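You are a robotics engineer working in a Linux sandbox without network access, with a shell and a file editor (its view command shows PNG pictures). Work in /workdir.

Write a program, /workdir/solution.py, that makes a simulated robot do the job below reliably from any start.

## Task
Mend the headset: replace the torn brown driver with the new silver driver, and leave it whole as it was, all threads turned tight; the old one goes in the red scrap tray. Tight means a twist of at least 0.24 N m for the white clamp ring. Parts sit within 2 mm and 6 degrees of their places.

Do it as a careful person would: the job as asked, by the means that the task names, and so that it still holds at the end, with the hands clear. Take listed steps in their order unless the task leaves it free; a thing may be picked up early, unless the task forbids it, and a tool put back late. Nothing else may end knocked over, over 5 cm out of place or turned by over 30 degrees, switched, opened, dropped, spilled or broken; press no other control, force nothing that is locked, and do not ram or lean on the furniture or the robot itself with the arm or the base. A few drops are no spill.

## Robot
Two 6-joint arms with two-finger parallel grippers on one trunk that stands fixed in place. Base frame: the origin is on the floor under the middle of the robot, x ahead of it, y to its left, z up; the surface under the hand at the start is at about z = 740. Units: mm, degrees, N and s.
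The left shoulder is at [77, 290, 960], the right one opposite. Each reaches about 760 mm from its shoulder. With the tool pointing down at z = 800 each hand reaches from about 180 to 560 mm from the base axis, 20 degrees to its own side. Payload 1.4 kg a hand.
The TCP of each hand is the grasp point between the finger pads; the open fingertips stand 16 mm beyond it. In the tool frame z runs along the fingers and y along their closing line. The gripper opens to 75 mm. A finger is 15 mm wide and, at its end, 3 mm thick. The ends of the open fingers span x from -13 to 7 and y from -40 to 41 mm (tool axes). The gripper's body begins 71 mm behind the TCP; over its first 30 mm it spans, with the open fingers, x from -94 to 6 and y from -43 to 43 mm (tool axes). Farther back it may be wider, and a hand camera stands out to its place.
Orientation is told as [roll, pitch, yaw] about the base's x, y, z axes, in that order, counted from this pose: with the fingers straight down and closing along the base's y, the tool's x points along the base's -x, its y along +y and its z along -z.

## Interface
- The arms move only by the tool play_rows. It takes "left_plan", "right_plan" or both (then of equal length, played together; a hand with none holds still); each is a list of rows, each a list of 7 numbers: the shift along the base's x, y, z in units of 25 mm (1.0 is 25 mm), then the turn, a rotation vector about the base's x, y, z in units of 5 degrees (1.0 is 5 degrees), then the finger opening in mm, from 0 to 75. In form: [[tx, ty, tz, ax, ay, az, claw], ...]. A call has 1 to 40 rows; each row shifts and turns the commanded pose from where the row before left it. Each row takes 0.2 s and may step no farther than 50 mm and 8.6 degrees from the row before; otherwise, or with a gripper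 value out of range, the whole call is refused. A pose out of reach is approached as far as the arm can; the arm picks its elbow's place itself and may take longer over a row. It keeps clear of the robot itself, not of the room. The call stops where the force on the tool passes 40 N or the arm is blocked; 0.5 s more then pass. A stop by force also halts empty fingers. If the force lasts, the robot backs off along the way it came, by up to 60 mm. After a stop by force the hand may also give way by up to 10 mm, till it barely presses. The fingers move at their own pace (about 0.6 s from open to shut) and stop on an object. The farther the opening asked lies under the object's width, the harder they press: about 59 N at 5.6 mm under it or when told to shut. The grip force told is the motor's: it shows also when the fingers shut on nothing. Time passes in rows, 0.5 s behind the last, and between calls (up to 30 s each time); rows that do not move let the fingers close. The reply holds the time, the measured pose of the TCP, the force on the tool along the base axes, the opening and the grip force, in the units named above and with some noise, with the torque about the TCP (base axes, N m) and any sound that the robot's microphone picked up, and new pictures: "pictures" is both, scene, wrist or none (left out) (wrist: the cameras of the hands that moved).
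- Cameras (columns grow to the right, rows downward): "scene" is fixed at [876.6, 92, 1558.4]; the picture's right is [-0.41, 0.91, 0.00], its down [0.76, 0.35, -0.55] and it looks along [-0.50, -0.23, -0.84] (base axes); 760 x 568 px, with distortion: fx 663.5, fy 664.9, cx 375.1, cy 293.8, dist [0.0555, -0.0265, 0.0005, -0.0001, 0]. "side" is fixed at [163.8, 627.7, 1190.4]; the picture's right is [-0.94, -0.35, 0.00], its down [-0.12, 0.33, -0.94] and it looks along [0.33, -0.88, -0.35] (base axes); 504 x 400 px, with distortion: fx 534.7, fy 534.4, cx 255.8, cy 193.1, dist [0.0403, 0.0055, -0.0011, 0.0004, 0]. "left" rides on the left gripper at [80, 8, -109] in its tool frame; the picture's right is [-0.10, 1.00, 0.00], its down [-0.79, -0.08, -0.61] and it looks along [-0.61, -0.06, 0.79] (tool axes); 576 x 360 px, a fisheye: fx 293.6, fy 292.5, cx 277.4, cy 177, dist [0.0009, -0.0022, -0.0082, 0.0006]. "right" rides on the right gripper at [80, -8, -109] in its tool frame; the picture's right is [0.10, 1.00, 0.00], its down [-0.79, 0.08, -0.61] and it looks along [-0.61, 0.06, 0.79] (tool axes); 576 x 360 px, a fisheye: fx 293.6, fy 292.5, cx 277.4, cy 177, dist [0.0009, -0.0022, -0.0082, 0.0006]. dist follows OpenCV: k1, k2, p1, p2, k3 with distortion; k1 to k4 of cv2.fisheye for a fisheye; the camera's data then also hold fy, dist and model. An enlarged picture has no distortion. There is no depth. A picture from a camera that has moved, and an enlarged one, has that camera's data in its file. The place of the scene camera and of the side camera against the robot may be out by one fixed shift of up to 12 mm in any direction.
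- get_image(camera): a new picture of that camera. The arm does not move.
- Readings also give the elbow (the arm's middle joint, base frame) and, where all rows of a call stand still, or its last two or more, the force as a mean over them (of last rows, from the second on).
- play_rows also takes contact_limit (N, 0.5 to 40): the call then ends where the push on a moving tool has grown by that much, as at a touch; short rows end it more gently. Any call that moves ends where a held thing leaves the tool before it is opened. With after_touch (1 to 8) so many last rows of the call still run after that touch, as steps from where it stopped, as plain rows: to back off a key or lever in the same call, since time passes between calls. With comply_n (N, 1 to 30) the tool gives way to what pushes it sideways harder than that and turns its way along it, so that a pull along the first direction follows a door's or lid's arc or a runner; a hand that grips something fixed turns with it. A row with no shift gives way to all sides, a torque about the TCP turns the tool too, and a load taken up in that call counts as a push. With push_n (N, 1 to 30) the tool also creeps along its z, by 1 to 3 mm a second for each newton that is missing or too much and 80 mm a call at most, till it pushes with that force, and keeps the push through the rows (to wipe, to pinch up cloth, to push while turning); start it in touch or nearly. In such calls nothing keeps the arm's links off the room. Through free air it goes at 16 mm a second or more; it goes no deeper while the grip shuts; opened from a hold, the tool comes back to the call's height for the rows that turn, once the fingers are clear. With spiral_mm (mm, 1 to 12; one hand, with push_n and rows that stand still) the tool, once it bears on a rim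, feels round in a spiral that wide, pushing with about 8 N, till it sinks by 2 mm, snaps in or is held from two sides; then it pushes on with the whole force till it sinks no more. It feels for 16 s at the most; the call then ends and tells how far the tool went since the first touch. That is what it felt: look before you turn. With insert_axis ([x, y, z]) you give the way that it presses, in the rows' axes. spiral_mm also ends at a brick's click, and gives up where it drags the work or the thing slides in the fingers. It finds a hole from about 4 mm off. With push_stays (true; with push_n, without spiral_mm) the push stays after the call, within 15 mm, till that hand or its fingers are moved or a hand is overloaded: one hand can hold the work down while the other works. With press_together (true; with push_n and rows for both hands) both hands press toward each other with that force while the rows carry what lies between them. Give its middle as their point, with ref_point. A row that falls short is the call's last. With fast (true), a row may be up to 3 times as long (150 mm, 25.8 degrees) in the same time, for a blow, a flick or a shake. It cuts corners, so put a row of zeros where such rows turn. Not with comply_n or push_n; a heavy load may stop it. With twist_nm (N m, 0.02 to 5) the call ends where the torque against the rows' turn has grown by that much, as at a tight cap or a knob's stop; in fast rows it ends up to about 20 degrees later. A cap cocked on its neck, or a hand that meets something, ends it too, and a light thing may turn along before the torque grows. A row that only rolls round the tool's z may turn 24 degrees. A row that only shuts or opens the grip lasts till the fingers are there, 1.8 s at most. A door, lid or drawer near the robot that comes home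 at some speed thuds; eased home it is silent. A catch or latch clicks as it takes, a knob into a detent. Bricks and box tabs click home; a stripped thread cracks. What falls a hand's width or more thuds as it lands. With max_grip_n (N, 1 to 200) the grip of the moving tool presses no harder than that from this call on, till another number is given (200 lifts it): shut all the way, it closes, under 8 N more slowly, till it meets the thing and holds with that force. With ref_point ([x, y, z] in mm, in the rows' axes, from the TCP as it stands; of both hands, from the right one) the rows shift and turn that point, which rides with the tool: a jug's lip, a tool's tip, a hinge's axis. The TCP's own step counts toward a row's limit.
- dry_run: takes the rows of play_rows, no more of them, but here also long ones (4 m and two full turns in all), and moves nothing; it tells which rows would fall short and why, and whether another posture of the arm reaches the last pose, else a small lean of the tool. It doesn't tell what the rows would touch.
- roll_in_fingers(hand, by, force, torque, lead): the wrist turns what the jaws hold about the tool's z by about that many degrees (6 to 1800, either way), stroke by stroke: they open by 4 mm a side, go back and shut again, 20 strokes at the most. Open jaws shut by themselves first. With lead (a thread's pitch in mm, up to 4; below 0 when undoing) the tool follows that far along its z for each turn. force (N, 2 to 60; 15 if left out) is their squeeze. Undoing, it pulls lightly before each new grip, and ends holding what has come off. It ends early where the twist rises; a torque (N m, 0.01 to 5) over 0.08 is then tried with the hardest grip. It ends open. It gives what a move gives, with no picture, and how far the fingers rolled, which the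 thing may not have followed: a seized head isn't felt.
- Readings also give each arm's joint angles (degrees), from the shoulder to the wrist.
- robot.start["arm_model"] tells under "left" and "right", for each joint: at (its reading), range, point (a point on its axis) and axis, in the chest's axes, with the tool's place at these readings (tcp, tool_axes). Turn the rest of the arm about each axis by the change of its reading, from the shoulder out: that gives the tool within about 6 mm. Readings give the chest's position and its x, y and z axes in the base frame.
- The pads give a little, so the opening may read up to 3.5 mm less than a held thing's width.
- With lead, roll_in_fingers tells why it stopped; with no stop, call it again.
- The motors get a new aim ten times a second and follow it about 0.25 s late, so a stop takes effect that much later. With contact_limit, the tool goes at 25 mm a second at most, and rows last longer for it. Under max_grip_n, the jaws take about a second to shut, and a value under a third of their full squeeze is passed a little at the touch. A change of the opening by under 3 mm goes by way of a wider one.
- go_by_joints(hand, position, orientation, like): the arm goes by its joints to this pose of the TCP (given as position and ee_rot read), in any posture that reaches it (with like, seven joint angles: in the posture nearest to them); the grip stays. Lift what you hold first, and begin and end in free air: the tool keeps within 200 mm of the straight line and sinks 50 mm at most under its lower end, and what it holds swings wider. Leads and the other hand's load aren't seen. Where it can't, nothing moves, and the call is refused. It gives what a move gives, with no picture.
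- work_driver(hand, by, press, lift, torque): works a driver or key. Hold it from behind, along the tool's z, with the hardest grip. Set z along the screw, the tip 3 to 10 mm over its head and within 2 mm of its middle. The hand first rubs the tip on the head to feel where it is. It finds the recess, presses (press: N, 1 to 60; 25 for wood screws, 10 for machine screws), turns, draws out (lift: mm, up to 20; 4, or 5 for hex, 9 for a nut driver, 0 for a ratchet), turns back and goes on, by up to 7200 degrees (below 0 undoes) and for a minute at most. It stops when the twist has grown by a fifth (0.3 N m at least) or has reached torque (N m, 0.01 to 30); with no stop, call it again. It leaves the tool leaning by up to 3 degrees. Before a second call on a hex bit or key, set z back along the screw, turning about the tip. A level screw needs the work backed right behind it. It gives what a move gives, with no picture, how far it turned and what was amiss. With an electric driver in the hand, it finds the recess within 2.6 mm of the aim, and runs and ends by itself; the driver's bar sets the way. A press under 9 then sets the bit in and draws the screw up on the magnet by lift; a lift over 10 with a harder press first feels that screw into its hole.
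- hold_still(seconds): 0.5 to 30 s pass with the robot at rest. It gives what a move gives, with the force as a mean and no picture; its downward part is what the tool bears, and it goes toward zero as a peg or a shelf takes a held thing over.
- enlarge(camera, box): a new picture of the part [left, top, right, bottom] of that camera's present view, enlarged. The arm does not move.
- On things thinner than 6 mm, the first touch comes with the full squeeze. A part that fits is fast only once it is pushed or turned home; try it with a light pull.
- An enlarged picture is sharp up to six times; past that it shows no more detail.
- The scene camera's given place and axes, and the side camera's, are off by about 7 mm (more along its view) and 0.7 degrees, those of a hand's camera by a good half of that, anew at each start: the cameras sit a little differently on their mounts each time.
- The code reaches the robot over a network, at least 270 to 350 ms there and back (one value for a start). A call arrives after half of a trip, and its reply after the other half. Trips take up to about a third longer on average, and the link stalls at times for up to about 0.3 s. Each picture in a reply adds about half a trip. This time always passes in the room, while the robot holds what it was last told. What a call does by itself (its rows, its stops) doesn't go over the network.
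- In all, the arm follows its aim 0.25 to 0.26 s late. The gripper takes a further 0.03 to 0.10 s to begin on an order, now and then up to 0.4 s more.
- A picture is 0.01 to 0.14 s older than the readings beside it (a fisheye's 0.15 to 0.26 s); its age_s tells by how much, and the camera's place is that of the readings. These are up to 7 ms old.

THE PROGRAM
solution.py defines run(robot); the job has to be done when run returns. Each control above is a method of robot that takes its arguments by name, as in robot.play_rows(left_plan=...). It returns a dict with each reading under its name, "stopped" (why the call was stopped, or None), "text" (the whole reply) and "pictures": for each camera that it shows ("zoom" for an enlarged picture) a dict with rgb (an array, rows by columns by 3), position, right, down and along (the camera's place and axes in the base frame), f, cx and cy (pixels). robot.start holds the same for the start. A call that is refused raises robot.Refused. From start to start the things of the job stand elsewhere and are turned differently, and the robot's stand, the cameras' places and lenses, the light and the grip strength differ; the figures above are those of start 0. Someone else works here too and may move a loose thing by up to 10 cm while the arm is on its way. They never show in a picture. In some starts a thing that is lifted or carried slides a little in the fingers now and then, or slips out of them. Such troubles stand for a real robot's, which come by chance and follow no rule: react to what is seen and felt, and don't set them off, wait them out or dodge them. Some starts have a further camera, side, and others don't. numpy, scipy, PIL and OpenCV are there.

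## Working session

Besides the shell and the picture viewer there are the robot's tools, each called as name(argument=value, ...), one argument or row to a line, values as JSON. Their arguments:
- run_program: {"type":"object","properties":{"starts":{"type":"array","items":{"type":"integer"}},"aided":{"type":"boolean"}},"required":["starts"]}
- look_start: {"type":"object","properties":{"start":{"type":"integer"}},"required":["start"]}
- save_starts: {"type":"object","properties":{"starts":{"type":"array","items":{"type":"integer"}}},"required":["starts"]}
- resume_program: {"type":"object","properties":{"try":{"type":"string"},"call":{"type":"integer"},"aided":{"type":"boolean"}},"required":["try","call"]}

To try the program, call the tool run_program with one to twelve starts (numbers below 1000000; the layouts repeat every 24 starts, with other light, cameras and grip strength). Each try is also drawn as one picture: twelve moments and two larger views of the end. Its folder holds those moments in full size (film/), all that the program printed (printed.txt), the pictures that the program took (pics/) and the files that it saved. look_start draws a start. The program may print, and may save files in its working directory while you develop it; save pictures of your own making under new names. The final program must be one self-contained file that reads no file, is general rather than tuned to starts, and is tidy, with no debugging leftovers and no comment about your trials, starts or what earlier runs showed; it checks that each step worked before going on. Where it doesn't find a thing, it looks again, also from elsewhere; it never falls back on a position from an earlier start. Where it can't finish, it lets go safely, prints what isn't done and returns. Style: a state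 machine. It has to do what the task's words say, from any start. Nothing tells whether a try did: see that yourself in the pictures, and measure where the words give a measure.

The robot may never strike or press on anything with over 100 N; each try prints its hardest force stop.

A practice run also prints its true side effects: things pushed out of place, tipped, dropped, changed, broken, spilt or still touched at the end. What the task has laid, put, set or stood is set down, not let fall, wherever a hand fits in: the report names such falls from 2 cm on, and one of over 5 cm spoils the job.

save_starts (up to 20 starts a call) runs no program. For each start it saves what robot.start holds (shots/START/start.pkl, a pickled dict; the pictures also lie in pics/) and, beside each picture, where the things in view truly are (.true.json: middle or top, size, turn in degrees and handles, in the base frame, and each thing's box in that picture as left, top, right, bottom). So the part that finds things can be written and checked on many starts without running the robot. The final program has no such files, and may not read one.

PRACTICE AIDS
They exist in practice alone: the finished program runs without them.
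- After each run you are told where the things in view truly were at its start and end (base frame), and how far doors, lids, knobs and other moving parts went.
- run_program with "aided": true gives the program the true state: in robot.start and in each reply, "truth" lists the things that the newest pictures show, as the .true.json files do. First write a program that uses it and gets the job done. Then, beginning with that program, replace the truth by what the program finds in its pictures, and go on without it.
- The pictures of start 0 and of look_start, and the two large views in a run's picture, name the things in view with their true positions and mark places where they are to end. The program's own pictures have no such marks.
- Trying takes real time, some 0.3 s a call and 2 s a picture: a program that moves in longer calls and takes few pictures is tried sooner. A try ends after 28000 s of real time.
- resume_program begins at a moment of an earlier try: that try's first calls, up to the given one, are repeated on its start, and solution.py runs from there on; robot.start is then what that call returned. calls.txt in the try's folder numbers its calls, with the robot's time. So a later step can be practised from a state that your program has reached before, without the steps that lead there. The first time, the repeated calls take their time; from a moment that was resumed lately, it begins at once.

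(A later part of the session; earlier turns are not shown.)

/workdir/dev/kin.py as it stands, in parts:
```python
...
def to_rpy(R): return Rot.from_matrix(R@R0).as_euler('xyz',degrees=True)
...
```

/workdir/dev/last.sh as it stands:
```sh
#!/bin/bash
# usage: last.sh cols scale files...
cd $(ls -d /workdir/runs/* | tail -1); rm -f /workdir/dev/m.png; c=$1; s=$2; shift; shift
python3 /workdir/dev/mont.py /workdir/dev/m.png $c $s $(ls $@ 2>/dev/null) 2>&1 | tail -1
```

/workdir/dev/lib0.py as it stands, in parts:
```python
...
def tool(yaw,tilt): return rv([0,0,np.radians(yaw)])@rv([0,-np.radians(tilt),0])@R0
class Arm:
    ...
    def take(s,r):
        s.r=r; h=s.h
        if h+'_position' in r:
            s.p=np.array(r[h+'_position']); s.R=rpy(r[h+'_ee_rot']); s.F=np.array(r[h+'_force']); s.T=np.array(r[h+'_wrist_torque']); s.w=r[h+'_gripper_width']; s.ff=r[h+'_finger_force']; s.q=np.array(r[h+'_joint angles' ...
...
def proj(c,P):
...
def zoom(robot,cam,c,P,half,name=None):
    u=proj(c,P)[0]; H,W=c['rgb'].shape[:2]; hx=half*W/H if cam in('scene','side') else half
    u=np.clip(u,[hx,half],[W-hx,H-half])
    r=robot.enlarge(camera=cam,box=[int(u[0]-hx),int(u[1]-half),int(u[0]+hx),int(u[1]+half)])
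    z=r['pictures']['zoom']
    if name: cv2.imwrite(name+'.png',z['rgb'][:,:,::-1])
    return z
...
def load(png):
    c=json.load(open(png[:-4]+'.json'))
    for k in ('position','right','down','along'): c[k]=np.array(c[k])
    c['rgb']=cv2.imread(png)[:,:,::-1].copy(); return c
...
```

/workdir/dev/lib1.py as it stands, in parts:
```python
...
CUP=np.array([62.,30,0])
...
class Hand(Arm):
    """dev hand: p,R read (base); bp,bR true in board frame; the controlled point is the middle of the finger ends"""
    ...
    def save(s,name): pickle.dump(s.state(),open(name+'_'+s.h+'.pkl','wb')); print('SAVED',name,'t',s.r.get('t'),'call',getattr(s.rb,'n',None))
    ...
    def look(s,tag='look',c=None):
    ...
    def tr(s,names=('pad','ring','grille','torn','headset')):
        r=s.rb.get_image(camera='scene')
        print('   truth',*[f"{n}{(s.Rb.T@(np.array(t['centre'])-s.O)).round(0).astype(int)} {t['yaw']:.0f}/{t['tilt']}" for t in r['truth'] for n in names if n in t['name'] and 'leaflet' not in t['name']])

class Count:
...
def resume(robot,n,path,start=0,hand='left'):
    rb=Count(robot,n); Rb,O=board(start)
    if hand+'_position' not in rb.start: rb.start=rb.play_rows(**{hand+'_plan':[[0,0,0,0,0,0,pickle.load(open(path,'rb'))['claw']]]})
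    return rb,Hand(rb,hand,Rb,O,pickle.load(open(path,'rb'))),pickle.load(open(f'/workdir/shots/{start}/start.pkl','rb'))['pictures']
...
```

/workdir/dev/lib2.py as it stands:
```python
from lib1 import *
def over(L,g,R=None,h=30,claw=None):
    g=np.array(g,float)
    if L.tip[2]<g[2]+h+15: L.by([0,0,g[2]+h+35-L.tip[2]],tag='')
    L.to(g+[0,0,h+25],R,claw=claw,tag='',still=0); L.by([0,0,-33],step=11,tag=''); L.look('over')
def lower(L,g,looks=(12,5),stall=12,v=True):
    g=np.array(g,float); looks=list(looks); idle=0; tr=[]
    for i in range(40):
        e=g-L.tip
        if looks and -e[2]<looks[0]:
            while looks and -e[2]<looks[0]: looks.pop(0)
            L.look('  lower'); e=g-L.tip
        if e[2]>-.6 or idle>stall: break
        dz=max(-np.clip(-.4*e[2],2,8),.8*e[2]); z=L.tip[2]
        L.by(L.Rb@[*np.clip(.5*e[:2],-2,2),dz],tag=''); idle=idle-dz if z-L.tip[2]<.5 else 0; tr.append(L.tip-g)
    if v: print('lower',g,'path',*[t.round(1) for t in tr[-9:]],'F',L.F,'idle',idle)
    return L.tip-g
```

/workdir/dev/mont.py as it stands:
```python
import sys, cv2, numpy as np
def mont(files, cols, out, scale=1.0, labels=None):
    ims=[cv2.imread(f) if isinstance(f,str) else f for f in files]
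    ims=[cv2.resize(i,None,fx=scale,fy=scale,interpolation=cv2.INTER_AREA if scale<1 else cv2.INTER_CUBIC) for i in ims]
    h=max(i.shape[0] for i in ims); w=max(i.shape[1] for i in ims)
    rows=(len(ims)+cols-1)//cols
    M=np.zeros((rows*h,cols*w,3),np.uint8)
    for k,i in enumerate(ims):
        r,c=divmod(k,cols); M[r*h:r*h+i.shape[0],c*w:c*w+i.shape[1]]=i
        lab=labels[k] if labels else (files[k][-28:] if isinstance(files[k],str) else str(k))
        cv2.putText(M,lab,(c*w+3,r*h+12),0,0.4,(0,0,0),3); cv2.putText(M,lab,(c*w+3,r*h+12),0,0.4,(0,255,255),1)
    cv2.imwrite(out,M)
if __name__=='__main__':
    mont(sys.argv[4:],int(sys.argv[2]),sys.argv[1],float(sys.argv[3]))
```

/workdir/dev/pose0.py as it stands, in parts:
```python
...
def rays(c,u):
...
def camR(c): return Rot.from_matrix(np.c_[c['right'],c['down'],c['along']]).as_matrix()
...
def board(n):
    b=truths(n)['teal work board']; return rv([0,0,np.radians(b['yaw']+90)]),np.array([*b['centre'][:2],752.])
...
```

View /workdir/dev/m.png

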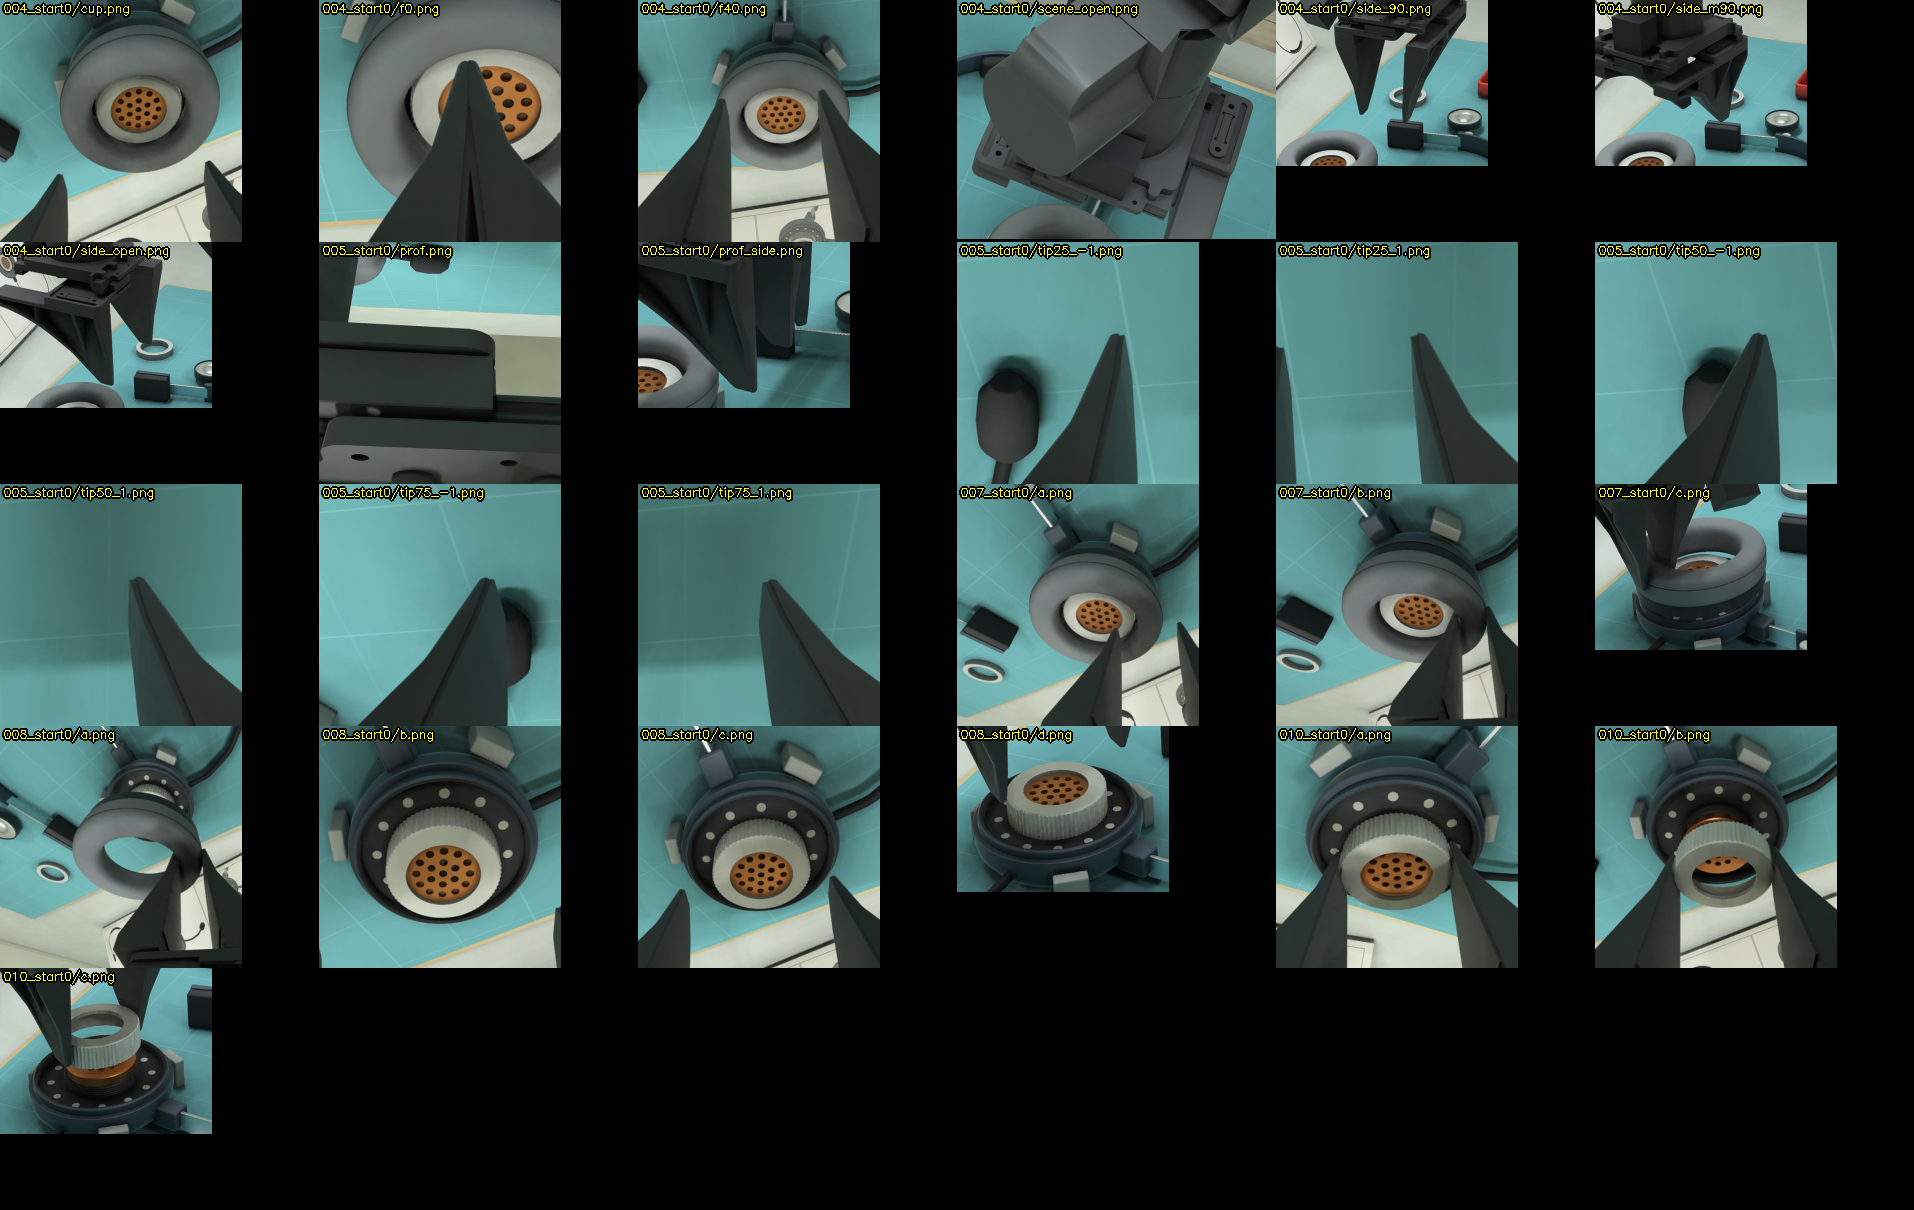

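```bash
cd /workdir/dev; cat > see.py <<'E'
from lib1 import *
def onplane(c,u,z):
    D=rays(c,np.atleast_2d(u).astype(float))@camR(c).T; return c['position']+D*((z-c['position'][2])/D[:,2])[:,None]
def dotblobs(c,C,zd=26.):
    g=cv2.GaussianBlur(c['rgb'].astype(np.float32).mean(2),(0,0),1); s=c['f']/np.linalg.norm(c['position']-[*C[:2],zd]); k=int(7*s)|1
    bg=cv2.morphologyEx(g,cv2.MORPH_OPEN,cv2.getStructuringElement(cv2.MORPH_ELLIPSE,(k,k))); top=cv2.dilate(g,np.ones((k//2,k//2)))
    m=((g>1.6*bg+8)&(g>(top+bg)/2)).astype(np.uint8); out=[]
    for cn in cv2.findContours(m,cv2.RETR_EXTERNAL,cv2.CHAIN_APPROX_NONE)[0]:
        if len(cn)<12: continue
        P=onplane(c,cn[:,0],zd)[:,:2]; mid=(P.max(0)+P.min(0))/2; r=np.linalg.norm(P-mid,axis=1)
        if 1.3<r.mean()<2.8 and r.std()<.12*r.mean() and 24<np.linalg.norm(mid-C[:2])<42: out.append([*cn[:,0].mean(0),r.mean()])
    return np.array(out)
def cupfit(c,C,zd=26.,free=False):
    B=dotblobs(c,C,zd); P=onplane(c,B[:,:2],zd)[:,:2]-C[:2]; a=np.arctan2(P[:,1],P[:,0]); ph=np.angle(np.exp(12j*a).sum())/12; k=np.round((a-ph)/(np.pi/6))*np.pi/6
    def f(x): 
        r=x[4] if free else RD; z=zd
        return (proj(c,np.c_[x[0]+r*np.cos(k+x[3]),x[1]+r*np.sin(k+x[3]),0*k+(zd if free else x[2])])-B[:,:2]).ravel()
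    s=least_squares(f,[C[0],C[1],zd,ph,33],loss='soft_l1',x_scale=[1,1,1,.03,1]); return s.x,len(B),np.abs(s.fun).mean(),B[:,2].mean()
RD=33.
if __name__=='__main__':
    for f in sorted(glob.glob('/workdir/runs/019*/[a-j].pkl')+glob.glob('/workdir/runs/010*/[a-j].pkl')+glob.glob('/workdir/runs/012*/[a-j].pkl')):
        c=pickle.load(open(f,'rb'))
        try: print(f[-18:],c['position'],*cupfit(c,np.array([62.,30])),'|',cupfit(c,np.array([62.,30]),free=True)[0])
        except Exception as e: print(f,repr(e)[:50])
E
python3 see.py
```

```text
s/010_start0/a.pkl [-25.48 -19.66 134.05] [66.55 34.15 22.01  0.01 33.  ] 5 0.057979092457361506 2.261949658875566 | [63.28 32.24 29.8   0.01 31.83]
s/010_start0/b.pkl [-28.9   79.71 157.64] [66.9  31.44 21.33  0.01 33.  ] 6 0.08872499579786819 2.2463843308420617 | [63.62 33.09 24.15  0.01 31.87]
s/012_start0/a.pkl [-45.75  89.88 192.33] [67.53 30.98 20.49  0.01 33.  ] 9 0.08106083934808181 2.272091484934522 | [63.9  32.87 22.55  0.01 31.94]
s/012_start0/b.pkl [-24.8   77.95 150.72] [66.95 31.24 21.73  0.01 33.  ] 9 0.14545376675502078 2.2575406733992636 | [63.91 32.79 25.06  0.01 31.91]
s/012_start0/c.pkl [-26.71  79.62 173.  ] [66.74 31.1  20.77  0.01 33.  ] 9 0.08033648071344619 2.233445436944969 | [63.53 32.77 21.6   0.01 31.87]
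/workdir/runs/012_start0/d.pkl IndexError('too many indices for array: array is 1
s/012_start0/e.pkl [-43.43  90.12 193.91] [67.41 30.98 20.48  0.01 33.  ] 9 0.057585477526001703 2.277243705000665 | [63.88 32.86 29.45  0.01 31.95]
s/012_start0/f.pkl [-29.46  79.67 140.48] [66.91 31.14 22.01  0.01 33.  ] 7 0.070069894809396 2.266349272447637 | [63.66 32.77 28.48  0.01 31.89]
s/012_start0/h.pkl [-30.73  81.17 157.43] [66.7  31.25 21.45  0.01 33.  ] 7 0.18772071173987723 2.2217110868020105 | [63.43 32.92 27.29  0.01 31.89]
s/012_start0/j.pkl [-62.52  96.02 197.86] [67.99 30.75 20.58  0.01 33.  ] 7 0.10326364299038156 2.2784741076736332 | [64.   32.74 30.71  0.01 31.99]
s/019_start0/a.pkl [-24.79  79.95 157.85] [67.04 31.19 21.52  0.01 33.  ] 9 0.11959000098106287 2.2777400593416837 | [64.02 32.79 21.72  0.01 31.92]
s/019_start0/b.pkl [-26.91  80.86 136.38] [66.89 31.18 22.16  0.01 33.  ] 7 0.11870110996952324 2.2764494029745928 | [63.73 32.85 30.41  0.01 31.89]
s/019_start0/c.pkl [-27.65  81.97 175.27] [66.52 30.08 20.53  0.01 33.  ] 6 0.09285873908591213 2.262574128990716 | [63.19 31.91 22.81  0.01 31.83]
s/019_start0/e.pkl [-24.81  77.31 157.94] [66.59 30.25 21.62  0.01 33.  ] 10 0.16315250869819947 2.278686775701774 | [63.65 31.76 24.85  0.01 31.94]
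s/019_start0/f.pkl [-25.38  81.85 135.7 ] [66.41 30.15 22.16  0.01 33.  ] 7 0.058220108129267444 2.2692909731034576 | [63.3  31.9  30.41  0.01 31.88]
s/019_start0/h.pkl [-28.61  83.54 172.82] [65.74 30.75 20.75  0.02 33.  ] 9 0.07852853247995187 2.2596246867452106 | [62.49 32.57 21.86  0.02 31.86]
s/019_start0/j.pkl [-63.98 100.78 191.18] [67.24 30.32 20.43  0.02 33.  ] 7 0.1019861039641918 2.2858651430170593 | [62.95 32.62 23.83  0.02 31.92]
```

```bash
cd /workdir/dev; sed -i 's/RD=33\./RD=32./; s/zd=26\./zd=25.6/g' see.py; cat >> see.py <<'E'
E
cat > edge.py <<'E'
from see import *
class Edges:
    def __init__(s,c):
        s.c=c; im=np.sqrt(cv2.GaussianBlur(c['rgb'].astype(np.float32),(0,0),1.2)+4)
        gx,gy=cv2.Sobel(im,-1,1,0),cv2.Sobel(im,-1,0,1); a=(gx*gx-gy*gy).sum(2); b=(2*gx*gy).sum(2); m=np.hypot(a,b)+1e-9
        th=np.arctan2(b,a)/2; g=np.sqrt(m); thin=cv2.Canny((100*g*np.cos(th)).astype(np.int16),(100*g*np.sin(th)).astype(np.int16),40,60,L2gradient=True)>0
        s.V=np.dstack([a,b])*(thin*np.tanh(g/2)/m)[...,None]; s.g=thin*np.tanh(g/2); s.cache={}
    def field(s,sig):
        if sig not in s.cache: s.cache[sig]=cv2.GaussianBlur(s.V.astype(np.float32),(0,0),sig)*sig*2.5
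        return s.cache[sig]
    def score(s,P,T,sig):
        sh=P.shape[:-1]; u=proj(s.c,P.reshape(-1,3)); d=proj(s.c,(P+.1*T).reshape(-1,3))-u; d/=np.linalg.norm(d,axis=1)[:,None]
        u=u.reshape(sh[0],-1,2).astype(np.float32); V=cv2.remap(s.field(sig),u[...,0],u[...,1],cv2.INTER_LINEAR).reshape(-1,2)
        return np.clip(V[:,0]*(d[:,1]**2-d[:,0]**2)-2*V[:,1]*d[:,0]*d[:,1],0,1).reshape(sh)
def arcs(c,C,model,n=40):
    a0=np.arctan2(*(c['position']-C)[1::-1]); P=[];T=[]
    for r,h,mid,half in model:
        a=a0+np.radians(mid+np.linspace(-half,half,int(n*half/90)))
        P.append(np.c_[r*np.cos(a),r*np.sin(a),0*a+h]); T.append(np.c_[-np.sin(a),np.cos(a),0*a])
    return np.vstack(P),np.vstack(T)
def scan(c,C,rs,hs,mid,half):
    E=Edges(c); P,T=arcs(c,C,[(1,0,mid,half)]); R,H=np.meshgrid(rs,hs)
    S=E.score(P*R.reshape(-1,1,1)+C+H.reshape(-1,1,1)*[0,0,1],np.tile(T,(R.size,1,1)),1.5).mean(1).reshape(R.shape)
    pk=(S==ndi.maximum_filter(S,7))&(S>.3); return sorted([(round(R[i,j],1),round(H[i,j],1),round(S[i,j],2)) for i,j in zip(*np.where(pk))],key=lambda x:-x[2])[:7]
E
cat > t1.py <<'E'
from edge import *
ims=[]
for f in ['019_start0/a','019_start0/b','019_start0/e','019_start0/f','019_start0/h','010_start0/a']:
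    c=pickle.load(open(f'../runs/{f}.pkl','rb')); x=cupfit(c,np.array([62.,30]))[0]; C=np.array([x[0],x[1],x[2]-25.6]); print(f,x[:4]); ims.append(np.dstack([(Edges(c).g*255).astype(np.uint8)]*3))
    for nm,mid,half in (('near',0,75),('far',180,65)): print('  ',nm,*[tuple(map(float,p)) for p in scan(c,C,np.arange(14,30,.15),np.arange(24,48,.15),mid,half)])
from mont import mont; mont(ims,3,'m.png',.7)
E
python3 t1.py
```

```text
019_start0/a [64.26 32.67 25.65  0.01]
   near (22.4, 38.4, 0.87) (22.6, 33.3, 0.82) (22.4, 40.2, 0.72) (23.3, 27.4, 0.71) (22.6, 24.9, 0.7) (25.7, 29.2, 0.61) (23.9, 24.0, 0.59)
   far (22.0, 39.3, 0.92) (26.3, 34.8, 0.56) (27.2, 42.6, 0.54) (29.9, 40.0, 0.53) (28.6, 41.2, 0.53) (23.6, 45.7, 0.49) (29.9, 36.4, 0.48)
019_start0/b [64.05 32.68 25.62  0.01]
   near (22.6, 33.6, 0.9) (21.7, 37.6, 0.86) (22.1, 38.2, 0.86) (23.5, 26.4, 0.76) (22.1, 39.9, 0.75) (22.1, 24.3, 0.74) (23.9, 28.6, 0.73)
   far (22.1, 39.4, 0.95) (29.9, 40.3, 0.58) (27.4, 42.1, 0.55) (29.8, 33.3, 0.52) (29.9, 38.4, 0.5) (25.6, 41.5, 0.5) (28.9, 39.1, 0.49)
019_start0/e [63.82 31.67 25.75  0.01]
   near (20.9, 33.6, 0.95) (16.6, 36.4, 0.84) (17.8, 37.9, 0.83) (23.6, 32.7, 0.81) (18.8, 31.2, 0.77) (18.7, 39.4, 0.76) (18.4, 29.5, 0.74)
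   far (17.2, 38.7, 0.94) (18.2, 37.6, 0.93) (18.7, 38.5, 0.91) (18.1, 39.3, 0.91) (15.7, 40.3, 0.9) (24.5, 31.0, 0.83) (23.5, 32.2, 0.83)
019_start0/f [63.62 31.72 25.6   0.01]
   near (22.4, 33.4, 0.91) (20.2, 32.5, 0.85) (20.8, 33.4, 0.85) (21.2, 34.9, 0.79) (19.3, 37.3, 0.79) (18.7, 30.7, 0.77) (23.5, 32.5, 0.77)
   far (18.4, 37.6, 0.96) (18.2, 39.1, 0.95) (20.2, 38.5, 0.88) (16.1, 42.0, 0.85) (17.6, 40.8, 0.83) (22.1, 35.8, 0.81) (22.7, 33.9, 0.8)
019_start0/h [62.88 32.35 25.36  0.02]
   near (20.6, 33.6, 0.97) (23.6, 27.4, 0.9) (22.4, 25.3, 0.88) (17.3, 28.0, 0.87) (23.8, 32.8, 0.81) (23.3, 24.6, 0.79) (22.3, 30.1, 0.79)
   far (17.0, 24.0, 0.32)
010_start0/a [63.76 32.52 25.41  0.01]
   near (27.5, 31.5, 0.73) (16.7, 45.3, 0.71) (26.5, 45.0, 0.65) (17.9, 46.5, 0.65) (24.2, 24.0, 0.62) (25.7, 43.6, 0.62) (26.9, 26.7, 0.6)
   far (17.5, 43.8, 0.98) (17.2, 46.5, 0.95) (26.6, 45.9, 0.94) (16.9, 40.6, 0.81) (19.9, 40.2, 0.73) (22.0, 37.9, 0.69) (25.0, 35.4, 0.61)
```

View /workdir/dev/m.png

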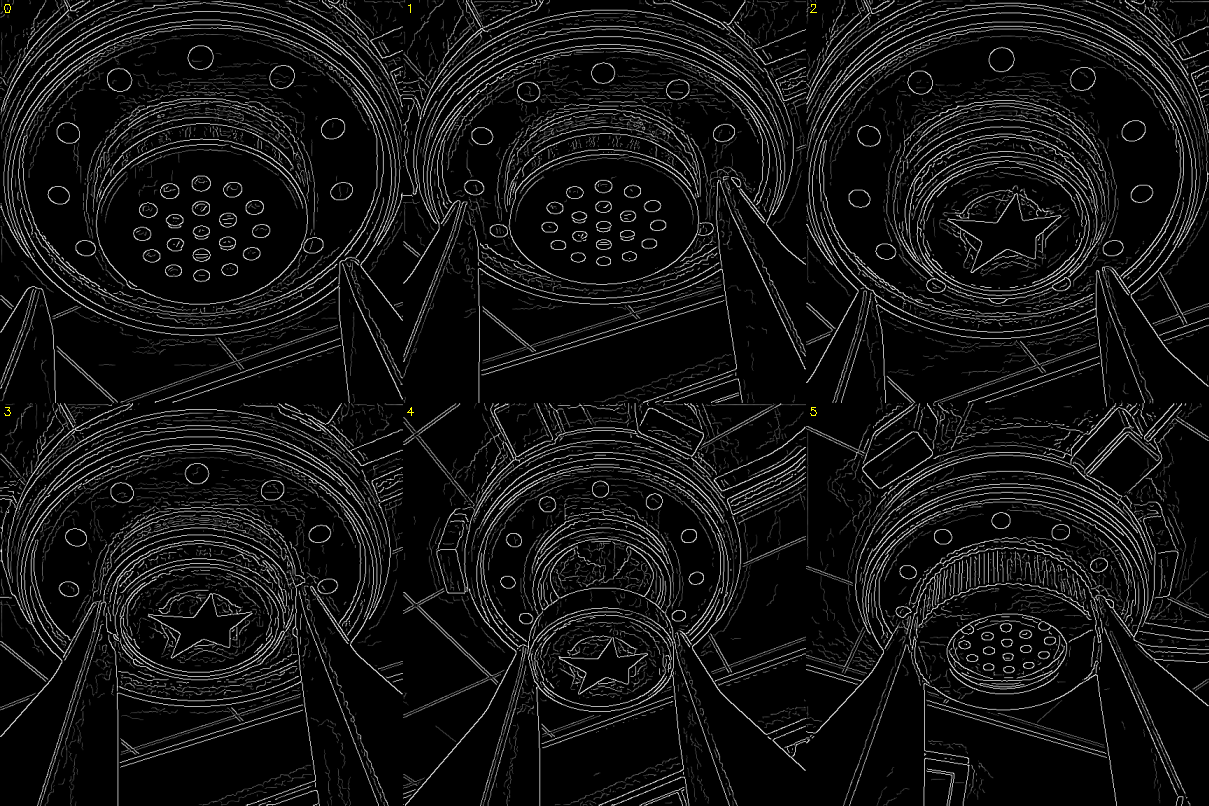

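```bash
cd /workdir; cat >> dev/lib2.py <<'E'
from see import cupfit
def cup(L,C,name=None):
    z=L.zoom([C[0],C[1],30],75,name); x,n,res,_=cupfit(z,C); print('cup',x[:4].round(2),n,round(res,2)); return np.array([x[0],x[1],0.])
def sync(L):
    L.take(L.rb.go_by_joints(hand=L.h,position=[float(x) for x in L.p],orientation=[float(x) for x in to_rpy(L.R)])); L.cp=L.p.copy(); L.cR=L.R.copy()
E
cat > solution.py <<'E'
import sys; sys.path.insert(0,'/workdir/dev')
from lib2 import *
def run(robot):
    rb,L,S=resume(robot,309,'/workdir/runs/019_start0/drv_left.pkl')
    C=np.array([63.3,32.5,0.]); N=('torn',); R=tool(-25,12); rad=np.array([.906,-.423,0]); lat=np.array([.423,.906,0])
    p0,R0_=L.p.copy(),L.R.copy(); t0=L.r.get('t'); sync(L); print('sync',L.p-p0,L.r['t'],t0,L.w); L.cp,L.cR=p0,R0_
    for k,off in enumerate([0*rad,1.5*rad,-3*rad,2*lat,3.5*rad]):
        over(L,C+[0,0,36],R); C=cup(L,C); g=C+[.3,.3,33]+off
        lower(L,g,looks=(16,10),stall=7); L.look('seat'); print('OFF',off,'result',L.tip-C); cup(L,C,f'a{k}'); L.tr(N); zoom(rb,'side',S['side'],L.O+CUP+[0,0,35],34,f'b{k}')
        L.by([0,0,60],step=6,tag='')
    L.save('drv')
E
```

```text
(no output)
```

resume_program(
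  try="019_start0",
  call=309,
  aided=true,
)

```text
start 0: the program ran to its end; ended at 650 s after 92 calls; force stops 0; side effects: hs torn is still touched; picture: runs/020_start0/film.png
truly, at the start (base frame, mm): new silver driver middle [424.0, -84.0, 760.0], turned -74.0 degrees; copper grille middle [497.0, 95.0, 789.0], turned -90.0 degrees; white clamp ring middle [497.0, 95.0, 787.0], turned -90.0 degrees; grey ear pad middle [497.0, 95.0, 793.0], turned -90.0 degrees; torn brown driver middle [497.0, 95.0, 783.0], turned -90.0 degrees; scrap top [395.0, -215.0, 756.0], turned -90.0 degrees; one-ear headset middle [437.0, 97.0, 768.0], turned -90.0 degrees; red scrap tray middle [395.0, -215.0, 763.0], turned -90.0 degrees; teal work board middle [435.0, 65.0, 756.0], turned -90.0 degrees
truly, at the end (base frame, mm): new silver driver middle [424.0, -84.0, 760.0], turned -74.0 degrees; copper grille middle [487.0, 376.0, 755.0], turned -85.0 degrees; white clamp ring middle [488.0, 294.0, 760.0], turned -55.0 degrees; grey ear pad middle [391.0, 318.0, 767.0], turned -64.0 degrees; torn brown driver middle [497.0, 97.0, 815.0], turned -28.0 degrees; scrap top [395.0, -215.0, 756.0], turned -90.0 degrees; one-ear headset middle [439.0, 99.0, 768.0], turned -89.0 degrees; teal work board middle [435.0, 65.0, 756.0], turned -90.0 degrees; red scrap tray middle [395.0, -215.0, 763.0], turned -90.0 degrees; headset leaflet middle [783.0, -31.0, 873.0], turned -80.0 degrees
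[65.1 31.  42.9] rpy=[ -0.4 -12.8 -25.3] dp=[ 0.  -3.7  0.2] n=240
  lower tip=[65.2 30.9 42.5] rpy=[ -0.4 -12.8 -25.3] dp=[-0.  -3.8  0.6] n=240
lower [65.82 32.79 33.  ] path [-1.1 -1.4 24.9] [-0.6 -1.2 16.2] [-0.3 -1.1 10. ] [-0.4 -1.8  9.4] [-0.6 -1.9  9.3] F [ 0.5 -1.3  5. ] idle 7.781148922125613
seat tip=[65.2 30.7 42.4] rpy=[ -0.5 -12.8 -25.3] dp=[ 0.  -3.8  0.6] n=244
OFF [ 1.36 -0.63  0.  ] result [ 1.03 -2.38 42.37]
cup [64.14 33.37 25.55  0.02] 9 0.15
   truth torn[63 31 39] -30/88
over tip=[65.5 31.2 65.4] rpy=[ -0.5 -12.6 -25.1] dp=[ 0.1 -3.4  0.3] n=269
cup [64.19 33.09 25.58  0.02] 11 0.1
  lower tip=[63.9 32.1 45.3] rpy=[ -0.5 -13.3 -25.1] dp=[-0.1 -4.   0.5] n=250
  lower tip=[65.5 31.5 42.8] rpy=[ -0.5 -13.8 -25.1] dp=[ 0.3 -4.2  0.6] n=238
lower [61.77 34.66 33.  ] path [ 2.6 -2.5 24.9] [ 0.8 -1.4 16.6] [ 2.1 -1.9 12.2] [ 3.4 -3.   9.8] [ 3.5 -3.3  9.4] [ 3.3 -3.4  9.3] F [ 3.  -2.9  6.7] idle 7.707384770642193
seat tip=[65.3 31.  42.5] rpy=[ -0.7 -14.6 -25.1] dp=[ 0.6 -4.4  1. ] n=241
OFF [-2.72  1.27 -0.  ] result [ 1.09 -2.09 42.53]
cup [64.13 33.44 25.61  0.02] 9 0.11
   truth torn[63 31 39] -29/89
over tip=[65.3 32.4 65.6] rpy=[ -0.7 -12.6 -24.9] dp=[ 0.3 -3.1  0.4] n=266
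cup [64.17 33.13 25.76  0.02] 11 0.13
  lower tip=[65.7 32.5 43.8] rpy=[ -0.7 -12.9 -24.9] dp=[-0.2 -4.1  0.3] n=238
  lower tip=[66.  32.2 43. ] rpy=[ -0.7 -13.1 -24.9] dp=[-0.3 -4.3  0.6] n=243
lower [65.31 35.24 33.  ] path [ 0.1 -2.5 25.2] [-1.  -1.4 16.4] [ 0.9 -1.9 10.8] [ 0.8 -2.9 10.1] [ 0.8 -2.8  9.7] [ 0.1 -3.2  9.3] [-0.1 -3.3  9. ] [ 0.1 -3.5  8.6] F [ 1.5 -1.9 11.3] idle 7.3245388934306455
seat tip=[65.5 31.4 42.5] rpy=[ -1.4 -13.8 -24.8] dp=[ 0.1 -4.3  1.4] n=243
OFF [0.85 1.81 0.  ] result [ 1.38 -1.76 42.49]
cup [64.19 33.48 25.58  0.02] 9 0.08
   truth torn[63 31 39] -26/90
over tip=[66.6 36.4 65.7] rpy=[ -0.5 -12.5 -24.7] dp=[ 1.1 -1.6  0.2] n=268
cup [64.2  33.23 25.63  0.02] 10 0.13
  lower tip=[68.2 33.4 48.7] rpy=[ -0.6 -12.5 -24.8] dp=[ 1.1 -1.7  0.1] n=256
  lower tip=[66.  32.3 43.2] rpy=[ -0.6 -12.4 -24.9] dp=[ 0.9 -1.6  0.4] n=242
lower [67.67 32.05 33.  ] path [-0.2  2.2 23.9] [ 0.6  1.5 15.8] [-0.2  0.4 13.3] [-1.5  0.1  9.8] [-1.4  0.7  9.7] [-1.7  0.   9.4] [-1.7 -0.2  9.1] F [-7.2  1.7  7.7] idle 7.612475575675218
seat tip=[65.7 31.7 42.7] rpy=[ -0.6 -12.3 -24.9] dp=[ 0.8 -1.7  1.1] n=248
OFF [ 3.17 -1.48  0.  ] result [ 1.55 -1.53 42.71]
cup [64.16 33.5  25.72  0.02] 9 0.16
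   truth torn[64 32 40] -28/89
SAVED drv t 649.9 call 401
```

```bash
cd /workdir; grep -E 'sync|OFF|cup|truth|^lower' runs/020*/printed.txt | cut -c1-260; dev/last.sh 5 0.7 b?.png
```

```text
sync [-0.2 -0.3 -0.2] 536.1 534.8 15.4
cup [64.25 33.23 25.68  0.02] 11 0.13
lower [64.55 33.53 33.  ] path [ 1.   0.4 25.7] [ 0.3  0.4 17.6] [ 1.6 -0.6 10.9] [ 1.2 -1.   9.6] [ 1.3 -1.6  9.5] [ 1.2 -1.9  9.5] F [ 3.  -1.7  6.9] idle 7.794420877599123
OFF [ 0. -0.  0.] result [ 1.23 -1.94 42.57]
cup [64.13 33.47 25.67  0.02] 9 0.13
   truth torn[63 31 39] -32/87
cup [64.16 33.12 25.72  0.02] 11 0.14
lower [65.82 32.79 33.  ] path [-1.1 -1.4 24.9] [-0.6 -1.2 16.2] [-0.3 -1.1 10. ] [-0.4 -1.8  9.4] [-0.6 -1.9  9.3] F [ 0.5 -1.3  5. ] idle 7.781148922125613
OFF [ 1.36 -0.63  0.  ] result [ 1.03 -2.38 42.37]
cup [64.14 33.37 25.55  0.02] 9 0.15
   truth torn[63 31 39] -30/88
cup [64.19 33.09 25.58  0.02] 11 0.1
lower [61.77 34.66 33.  ] path [ 2.6 -2.5 24.9] [ 0.8 -1.4 16.6] [ 2.1 -1.9 12.2] [ 3.4 -3.   9.8] [ 3.5 -3.3  9.4] [ 3.3 -3.4  9.3] F [ 3.  -2.9  6.7] idle 7.707384770642193
OFF [-2.72  1.27 -0.  ] result [ 1.09 -2.09 42.53]
cup [64.13 33.44 25.61  0.02] 9 0.11
   truth torn[63 31 39] -29/89
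cup [64.17 33.13 25.76  0.02] 11 0.13
lower [65.31 35.24 33.  ] path [ 0.1 -2.5 25.2] [-1.  -1.4 16.4] [ 0.9 -1.9 10.8] [ 0.8 -2.9 10.1] [ 0.8 -2.8  9.7] [ 0.1 -3.2  9.3] [-0.1 -3.3  9. ] [ 0.1 -3.5  8.6] F [ 1.5 -1.9 11.3] idle 7.3245388934306455
OFF [0.85 1.81 0.  ] result [ 1.38 -1.76 42.49]
cup [64.19 33.48 25.58  0.02] 9 0.08
   truth torn[63 31 39] -26/90
cup [64.2  33.23 25.63  0.02] 10 0.13
lower [67.67 32.05 33.  ] path [-0.2  2.2 23.9] [ 0.6  1.5 15.8] [-0.2  0.4 13.3] [-1.5  0.1  9.8] [-1.4  0.7  9.7] [-1.7  0.   9.4] [-1.7 -0.2  9.1] F [-7.2  1.7  7.7] idle 7.612475575675218
OFF [ 3.17 -1.48  0.  ] result [ 1.55 -1.53 42.71]
cup [64.16 33.5  25.72  0.02] 9 0.16
   truth torn[64 32 40] -28/89
```

View /workdir/dev/m.png

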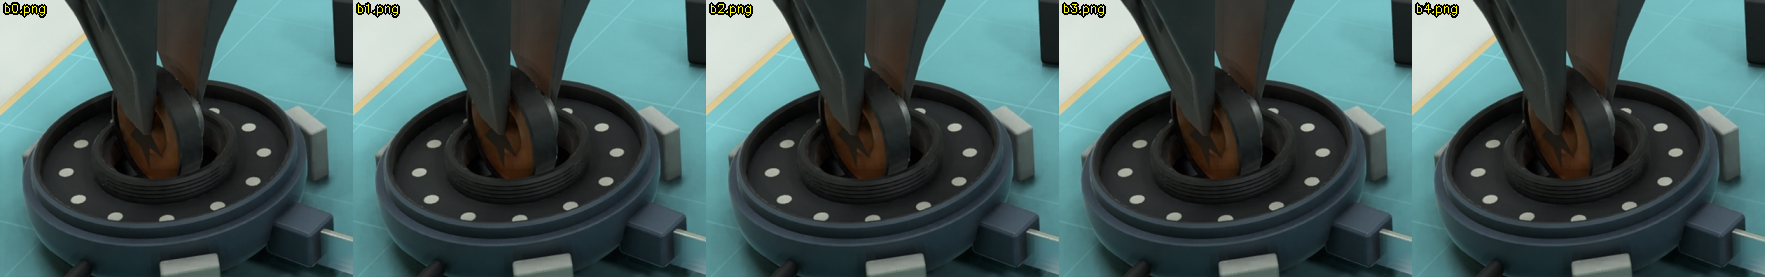

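```bash
cd /workdir; cat > solution.py <<'E'
import sys; sys.path.insert(0,'/workdir/dev')
from lib2 import *
def run(robot):
    rb,L,S=resume(robot,309,'/workdir/runs/019_start0/drv_left.pkl'); print(L.r['t'],L.w,L.ff)
    for i in range(8):
        L.take(rb.hold_still(seconds=2)); print(L.r['t'],L.w,L.ff); L.tr(('torn',))
E
grep -n . runs/019_start0/calls.txt | tail -22 | tr '\n' ';'
```

```text
288:288 508.5 s play_rows;289:289 509.5 s play_rows;290:290 511.5 s play_rows;291:291 512.5 s play_rows;292:292 513.5 s play_rows;293:293 515.5 s play_rows;294:294 516.5 s play_rows;295:295 517.5 s play_rows;296:296 518.6 s play_rows;297:297 519.8 s enlarge;298:298 520.3 s enlarge;299:299 522.5 s play_rows;300:300 523.5 s play_rows;301:301 524.6 s get_image;302:302 528.2 s play_rows;303:303 529.2 s play_rows;304:304 530.3 s get_image;305:305 530.8 s enlarge;306:306 531.3 s enlarge;307:307 533.1 s play_rows;308:308 534.1 s play_rows;309:309 535.4 s enlarge;
```

resume_program(
  try="019_start0",
  call=309,
  aided=true,
)

```text
start 0: the program ran to its end; ended at 562 s after 16 calls; force stops 0; side effects: hs torn is still touched; picture: runs/021_start0/film.png
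truly, at the start (base frame, mm): new silver driver middle [424.0, -84.0, 760.0], turned -74.0 degrees; copper grille middle [497.0, 95.0, 789.0], turned -90.0 degrees; white clamp ring middle [497.0, 95.0, 787.0], turned -90.0 degrees; grey ear pad middle [497.0, 95.0, 793.0], turned -90.0 degrees; torn brown driver middle [497.0, 95.0, 783.0], turned -90.0 degrees; scrap top [395.0, -215.0, 756.0], turned -90.0 degrees; one-ear headset middle [437.0, 97.0, 768.0], turned -90.0 degrees; red scrap tray middle [395.0, -215.0, 763.0], turned -90.0 degrees; teal work board middle [435.0, 65.0, 756.0], turned -90.0 degrees
truly, at the end (base frame, mm): new silver driver middle [424.0, -84.0, 760.0], turned -74.0 degrees; copper grille middle [487.0, 376.0, 755.0], turned -85.0 degrees; white clamp ring middle [488.0, 294.0, 760.0], turned -55.0 degrees; grey ear pad middle [391.0, 318.0, 767.0], turned -64.0 degrees; torn brown driver middle [456.0, 118.0, 837.0], turned -29.0 degrees; scrap top [395.0, -215.0, 756.0], turned -90.0 degrees; one-ear headset middle [439.0, 99.0, 768.0], turned -89.0 degrees; teal work board middle [435.0, 65.0, 756.0], turned -90.0 degrees; red scrap tray middle [395.0, -215.0, 763.0], turned -90.0 degrees; headset leaflet middle [783.0, -31.0, 873.0], turned -80.0 degrees
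534.8 15.5 58.8
537.8 15.5 59.0
   truth torn[22 53 85] -31/87
541.1 15.5 59.4
   truth torn[21 53 85] -31/88
544.6 15.5 59.2
   truth torn[21 53 85] -30/88
547.9 15.5 58.9
   truth torn[21 53 85] -30/88
551.2 15.5 59.1
   truth torn[21 53 85] -30/88
554.4 15.5 58.7
   truth torn[21 53 85] -30/88
557.7 15.5 59.0
   truth torn[21 53 85] -29/88
561.0 15.4 58.9
   truth torn[21 53 85] -29/88
```

```bash
cd /workdir; sed -n 272,288p runs/019_start0/calls.txt | tr '\n' ';'; cat >> dev/lib2.py <<'E'
def again(robot,n,path,start=0,hand='left',claw=58):
    rb=Count(robot,n); Rb,O=board(start); st=pickle.load(open(path,'rb'))
    rb.start=rb.hold_still(seconds=.5); L=Hand(rb,hand,Rb,O,st); L.claw=claw; sync(L); L.look('again')
    return rb,L,pickle.load(open(f'/workdir/shots/{start}/start.pkl','rb'))['pictures']
E
cat > solution.py <<'E'
import sys; sys.path.insert(0,'/workdir/dev')
from lib2 import *
def run(robot):
    rb,L,S=again(robot,283,'/workdir/runs/019_start0/drv_left.pkl'); N=('torn',); L.tr(('torn','grille','ring'))
    C=np.array([63.3,32.5,0.]); R=tool(-25,12)
    for k,f in enumerate([8,18,35]):
        over(L,C+[0,0,36],R,claw=44.5); C=cup(L,C)
        lower(L,C+[0,0,32],looks=(16,10),stall=4); L.look('GRASP')
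        L.go(claw=0,still=8,max_grip_n=f); L.look('GRASPED'); off=L.tip-cup(L,C); L.tr(N)
        L.by([0,0,55],step=6,tag=''); L.look(); L.tr(N); L.take(rb.hold_still(seconds=15)); print('W',L.w,L.ff); L.tr(N);  zoom(rb,'side',S['side'],L.O+CUP+[0,0,60],34,f'a{k}')
        if L.w<30: return
        over(L,C+[0,0,36],R); C=cup(L,C); L.tr(N)
        lower(L,C+[off[0],off[1],31],looks=(17,11),stall=5); L.look('seat'); print('OFF',off,'result',L.tip-C); L.tr(N); zoom(rb,'side',S['side'],L.O+CUP+[0,0,35],34,f'b{k}')
        L.go(claw=50,still=4,tag=''); L.tr(N); L.by([0,0,60],step=6,tag='')
    L.save('drv')
E
```

```text
272 487.3 s play_rows;273 488.3 s play_rows;274 489.3 s play_rows;275 490.3 s play_rows;276 491.4 s play_rows;277 492.4 s play_rows;278 493.4 s play_rows;279 494.4 s get_image;280 496.2 s play_rows;281 497.8 s play_rows;282 499.0 s play_rows;283 502.6 s play_rows;284 504.0 s play_rows;285 505.0 s play_rows;286 506.3 s enlarge;287 507.5 s play_rows;288 508.5 s play_rows;
```

resume_program(
  try="019_start0",
  call=283,
  aided=true,
)

```text
start 0: the program crashed; ended at 715 s after 135 calls; force stops 0; side effects: hs frame is still touched; picture: runs/022_start0/film.png
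truly, at the start (base frame, mm): new silver driver middle [424.0, -84.0, 760.0], turned -74.0 degrees; copper grille middle [497.0, 95.0, 789.0], turned -90.0 degrees; white clamp ring middle [497.0, 95.0, 787.0], turned -90.0 degrees; grey ear pad middle [497.0, 95.0, 793.0], turned -90.0 degrees; torn brown driver middle [497.0, 95.0, 783.0], turned -90.0 degrees; scrap top [395.0, -215.0, 756.0], turned -90.0 degrees; one-ear headset middle [437.0, 97.0, 768.0], turned -90.0 degrees; red scrap tray middle [395.0, -215.0, 763.0], turned -90.0 degrees; teal work board middle [435.0, 65.0, 756.0], turned -90.0 degrees
truly, at the end (base frame, mm): new silver driver middle [424.0, -84.0, 760.0], turned -74.0 degrees; copper grille middle [487.0, 376.0, 755.0], turned -85.0 degrees; white clamp ring middle [488.0, 294.0, 760.0], turned -55.0 degrees; grey ear pad middle [391.0, 318.0, 767.0], turned -64.0 degrees; torn brown driver middle [500.0, 93.0, 828.0], turned -86.0 degrees; scrap top [395.0, -215.0, 756.0], turned -90.0 degrees; one-ear headset middle [442.0, 95.0, 808.0], turned -90.0 degrees; teal work board middle [435.0, 65.0, 756.0], turned -90.0 degrees; red scrap tray middle [395.0, -215.0, 763.0], turned -90.0 degrees; headset leaflet middle [783.0, -31.0, 873.0], turned -80.0 degrees
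9 -25.1] dp=[ 0.7 -2.1  0.1] n=229
  lower tip=[63.1 31.2 38.6] rpy=[ -0.  -13.1 -25.1] dp=[ 0.7 -2.4  0.2] n=236
lower [62.48 31.97 31.  ] path [ 0.2 -0.5 27. ] [-0.3 -0.8 18.5] [ 0.1 -0.2 11.2] [ 0.6 -0.4  7.5] [-0.2 -0.9  5.8] [0.2 0.2 4.2] [0.3 0.3 4.2] [0.1 0.  4.1] [0.2 0.  3.9] F [0.6 0.4 6.1] idle 6.0
seat tip=[62.4 32.  35.4] rpy=[  0.  -13.1 -25.1] dp=[ 0.6 -2.3  0.6] n=231
OFF [-1.39  0.42 35.36] result [-1.46  0.47 35.36]
   truth torn[64 31 31] -86/0
   truth torn[64 31 31] -86/0
over tip=[66.2 31.  80.4] rpy=[  0.2 -13.3 -25. ] dp=[ 1.  -1.9  0.4] n=269
cup [63.91 31.47 25.82  0.01] 11 0.12
  lower tip=[65.6 31.1 42.1] rpy=[  0.1 -13.2 -25.1] dp=[ 1.1 -1.7  0.4] n=234
  lower tip=[64.9 31.3 38. ] rpy=[  0.1 -13.3 -25.1] dp=[ 0.9 -1.4  0.3] n=214
lower [63.91 31.47 32.  ] path [ 1.6 -0.1 41.4] [ 2.1 -0.6 33.7] [ 0.4  0.1 25. ] [-0.3  0.1 16.2] [ 1.7 -0.6 10.3] [ 1.3 -0.5  6.2] [0.  0.1 3.5] [-0.2  0.   2.3] [-2.5  0.9 -2.1] F [0.9 0.3 1. ] idle 0
GRASP tip=[63. 32. 29.] rpy=[  0.1 -13.  -25.1] dp=[ 1.3 -1.1  0.2] n=231
go t=683.7 tip=[63.1 32.1 29. ] yaw=-25.1 err=[ 2.6 -1.3 20.1] -0.1 F=[-2.9  1.7  0.7] T=[-0.09 -0.04 -0.04] w=46.2 ff=33.9 
GRASPED tip=[63.1 31.9 29. ] rpy=[  0.2 -12.9 -25.1] dp=[ 1.2 -1.3  0.2] n=215
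cup [63.72 31.58 25.6   0.01] 7 0.26
   truth torn[64 30 31] -86/0
look tip=[55.7 34.1 62.8] rpy=[  0.2 -10.5 -25. ] dp=[ 0.4 -1.8 -1.2] n=222
   truth torn[57 33 65] -86/4
W 46.2 33.9
   truth torn[57 32 66] -86/4
over tip=[64.3 29.6 74.4] rpy=[  0.1 -12.5 -25.1] dp=[ 0.3 -2.5 -0. ] n=233
Traceback (most recent call last):
  File "solution.py", line 12, in run
    over(L,C+[0,0,36],R); C=cup(L,C); L.tr(N)
                            ~~~^^^^^
  File "/workdir/dev/lib2.py", line 20, in cup
    z=L.zoom([C[0],C[1],30],75,name); x,n,res,_=cupfit(z,C); print('cup',x[:4].round(2),n,round(res,2)); return np.array([x[0],x[1],0.])
                                                ~~~~~~^^^^^
  File "/workdir/dev/see.py", line 14, in cupfit
    B=dotblobs(c,C,zd); P=onplane(c,B[:,:2],zd)[:,:2]-C[:2]; a=np.arctan2(P[:,1],P[:,0]); ph=np.angle(np.exp(12j*a).sum())/12; k=np.round((a-ph)/(np.pi/6))*np.pi/6
                                    ~^^^^^^
IndexError: too many indices for array: array is 1-dimensional, but 2 were indexed
```

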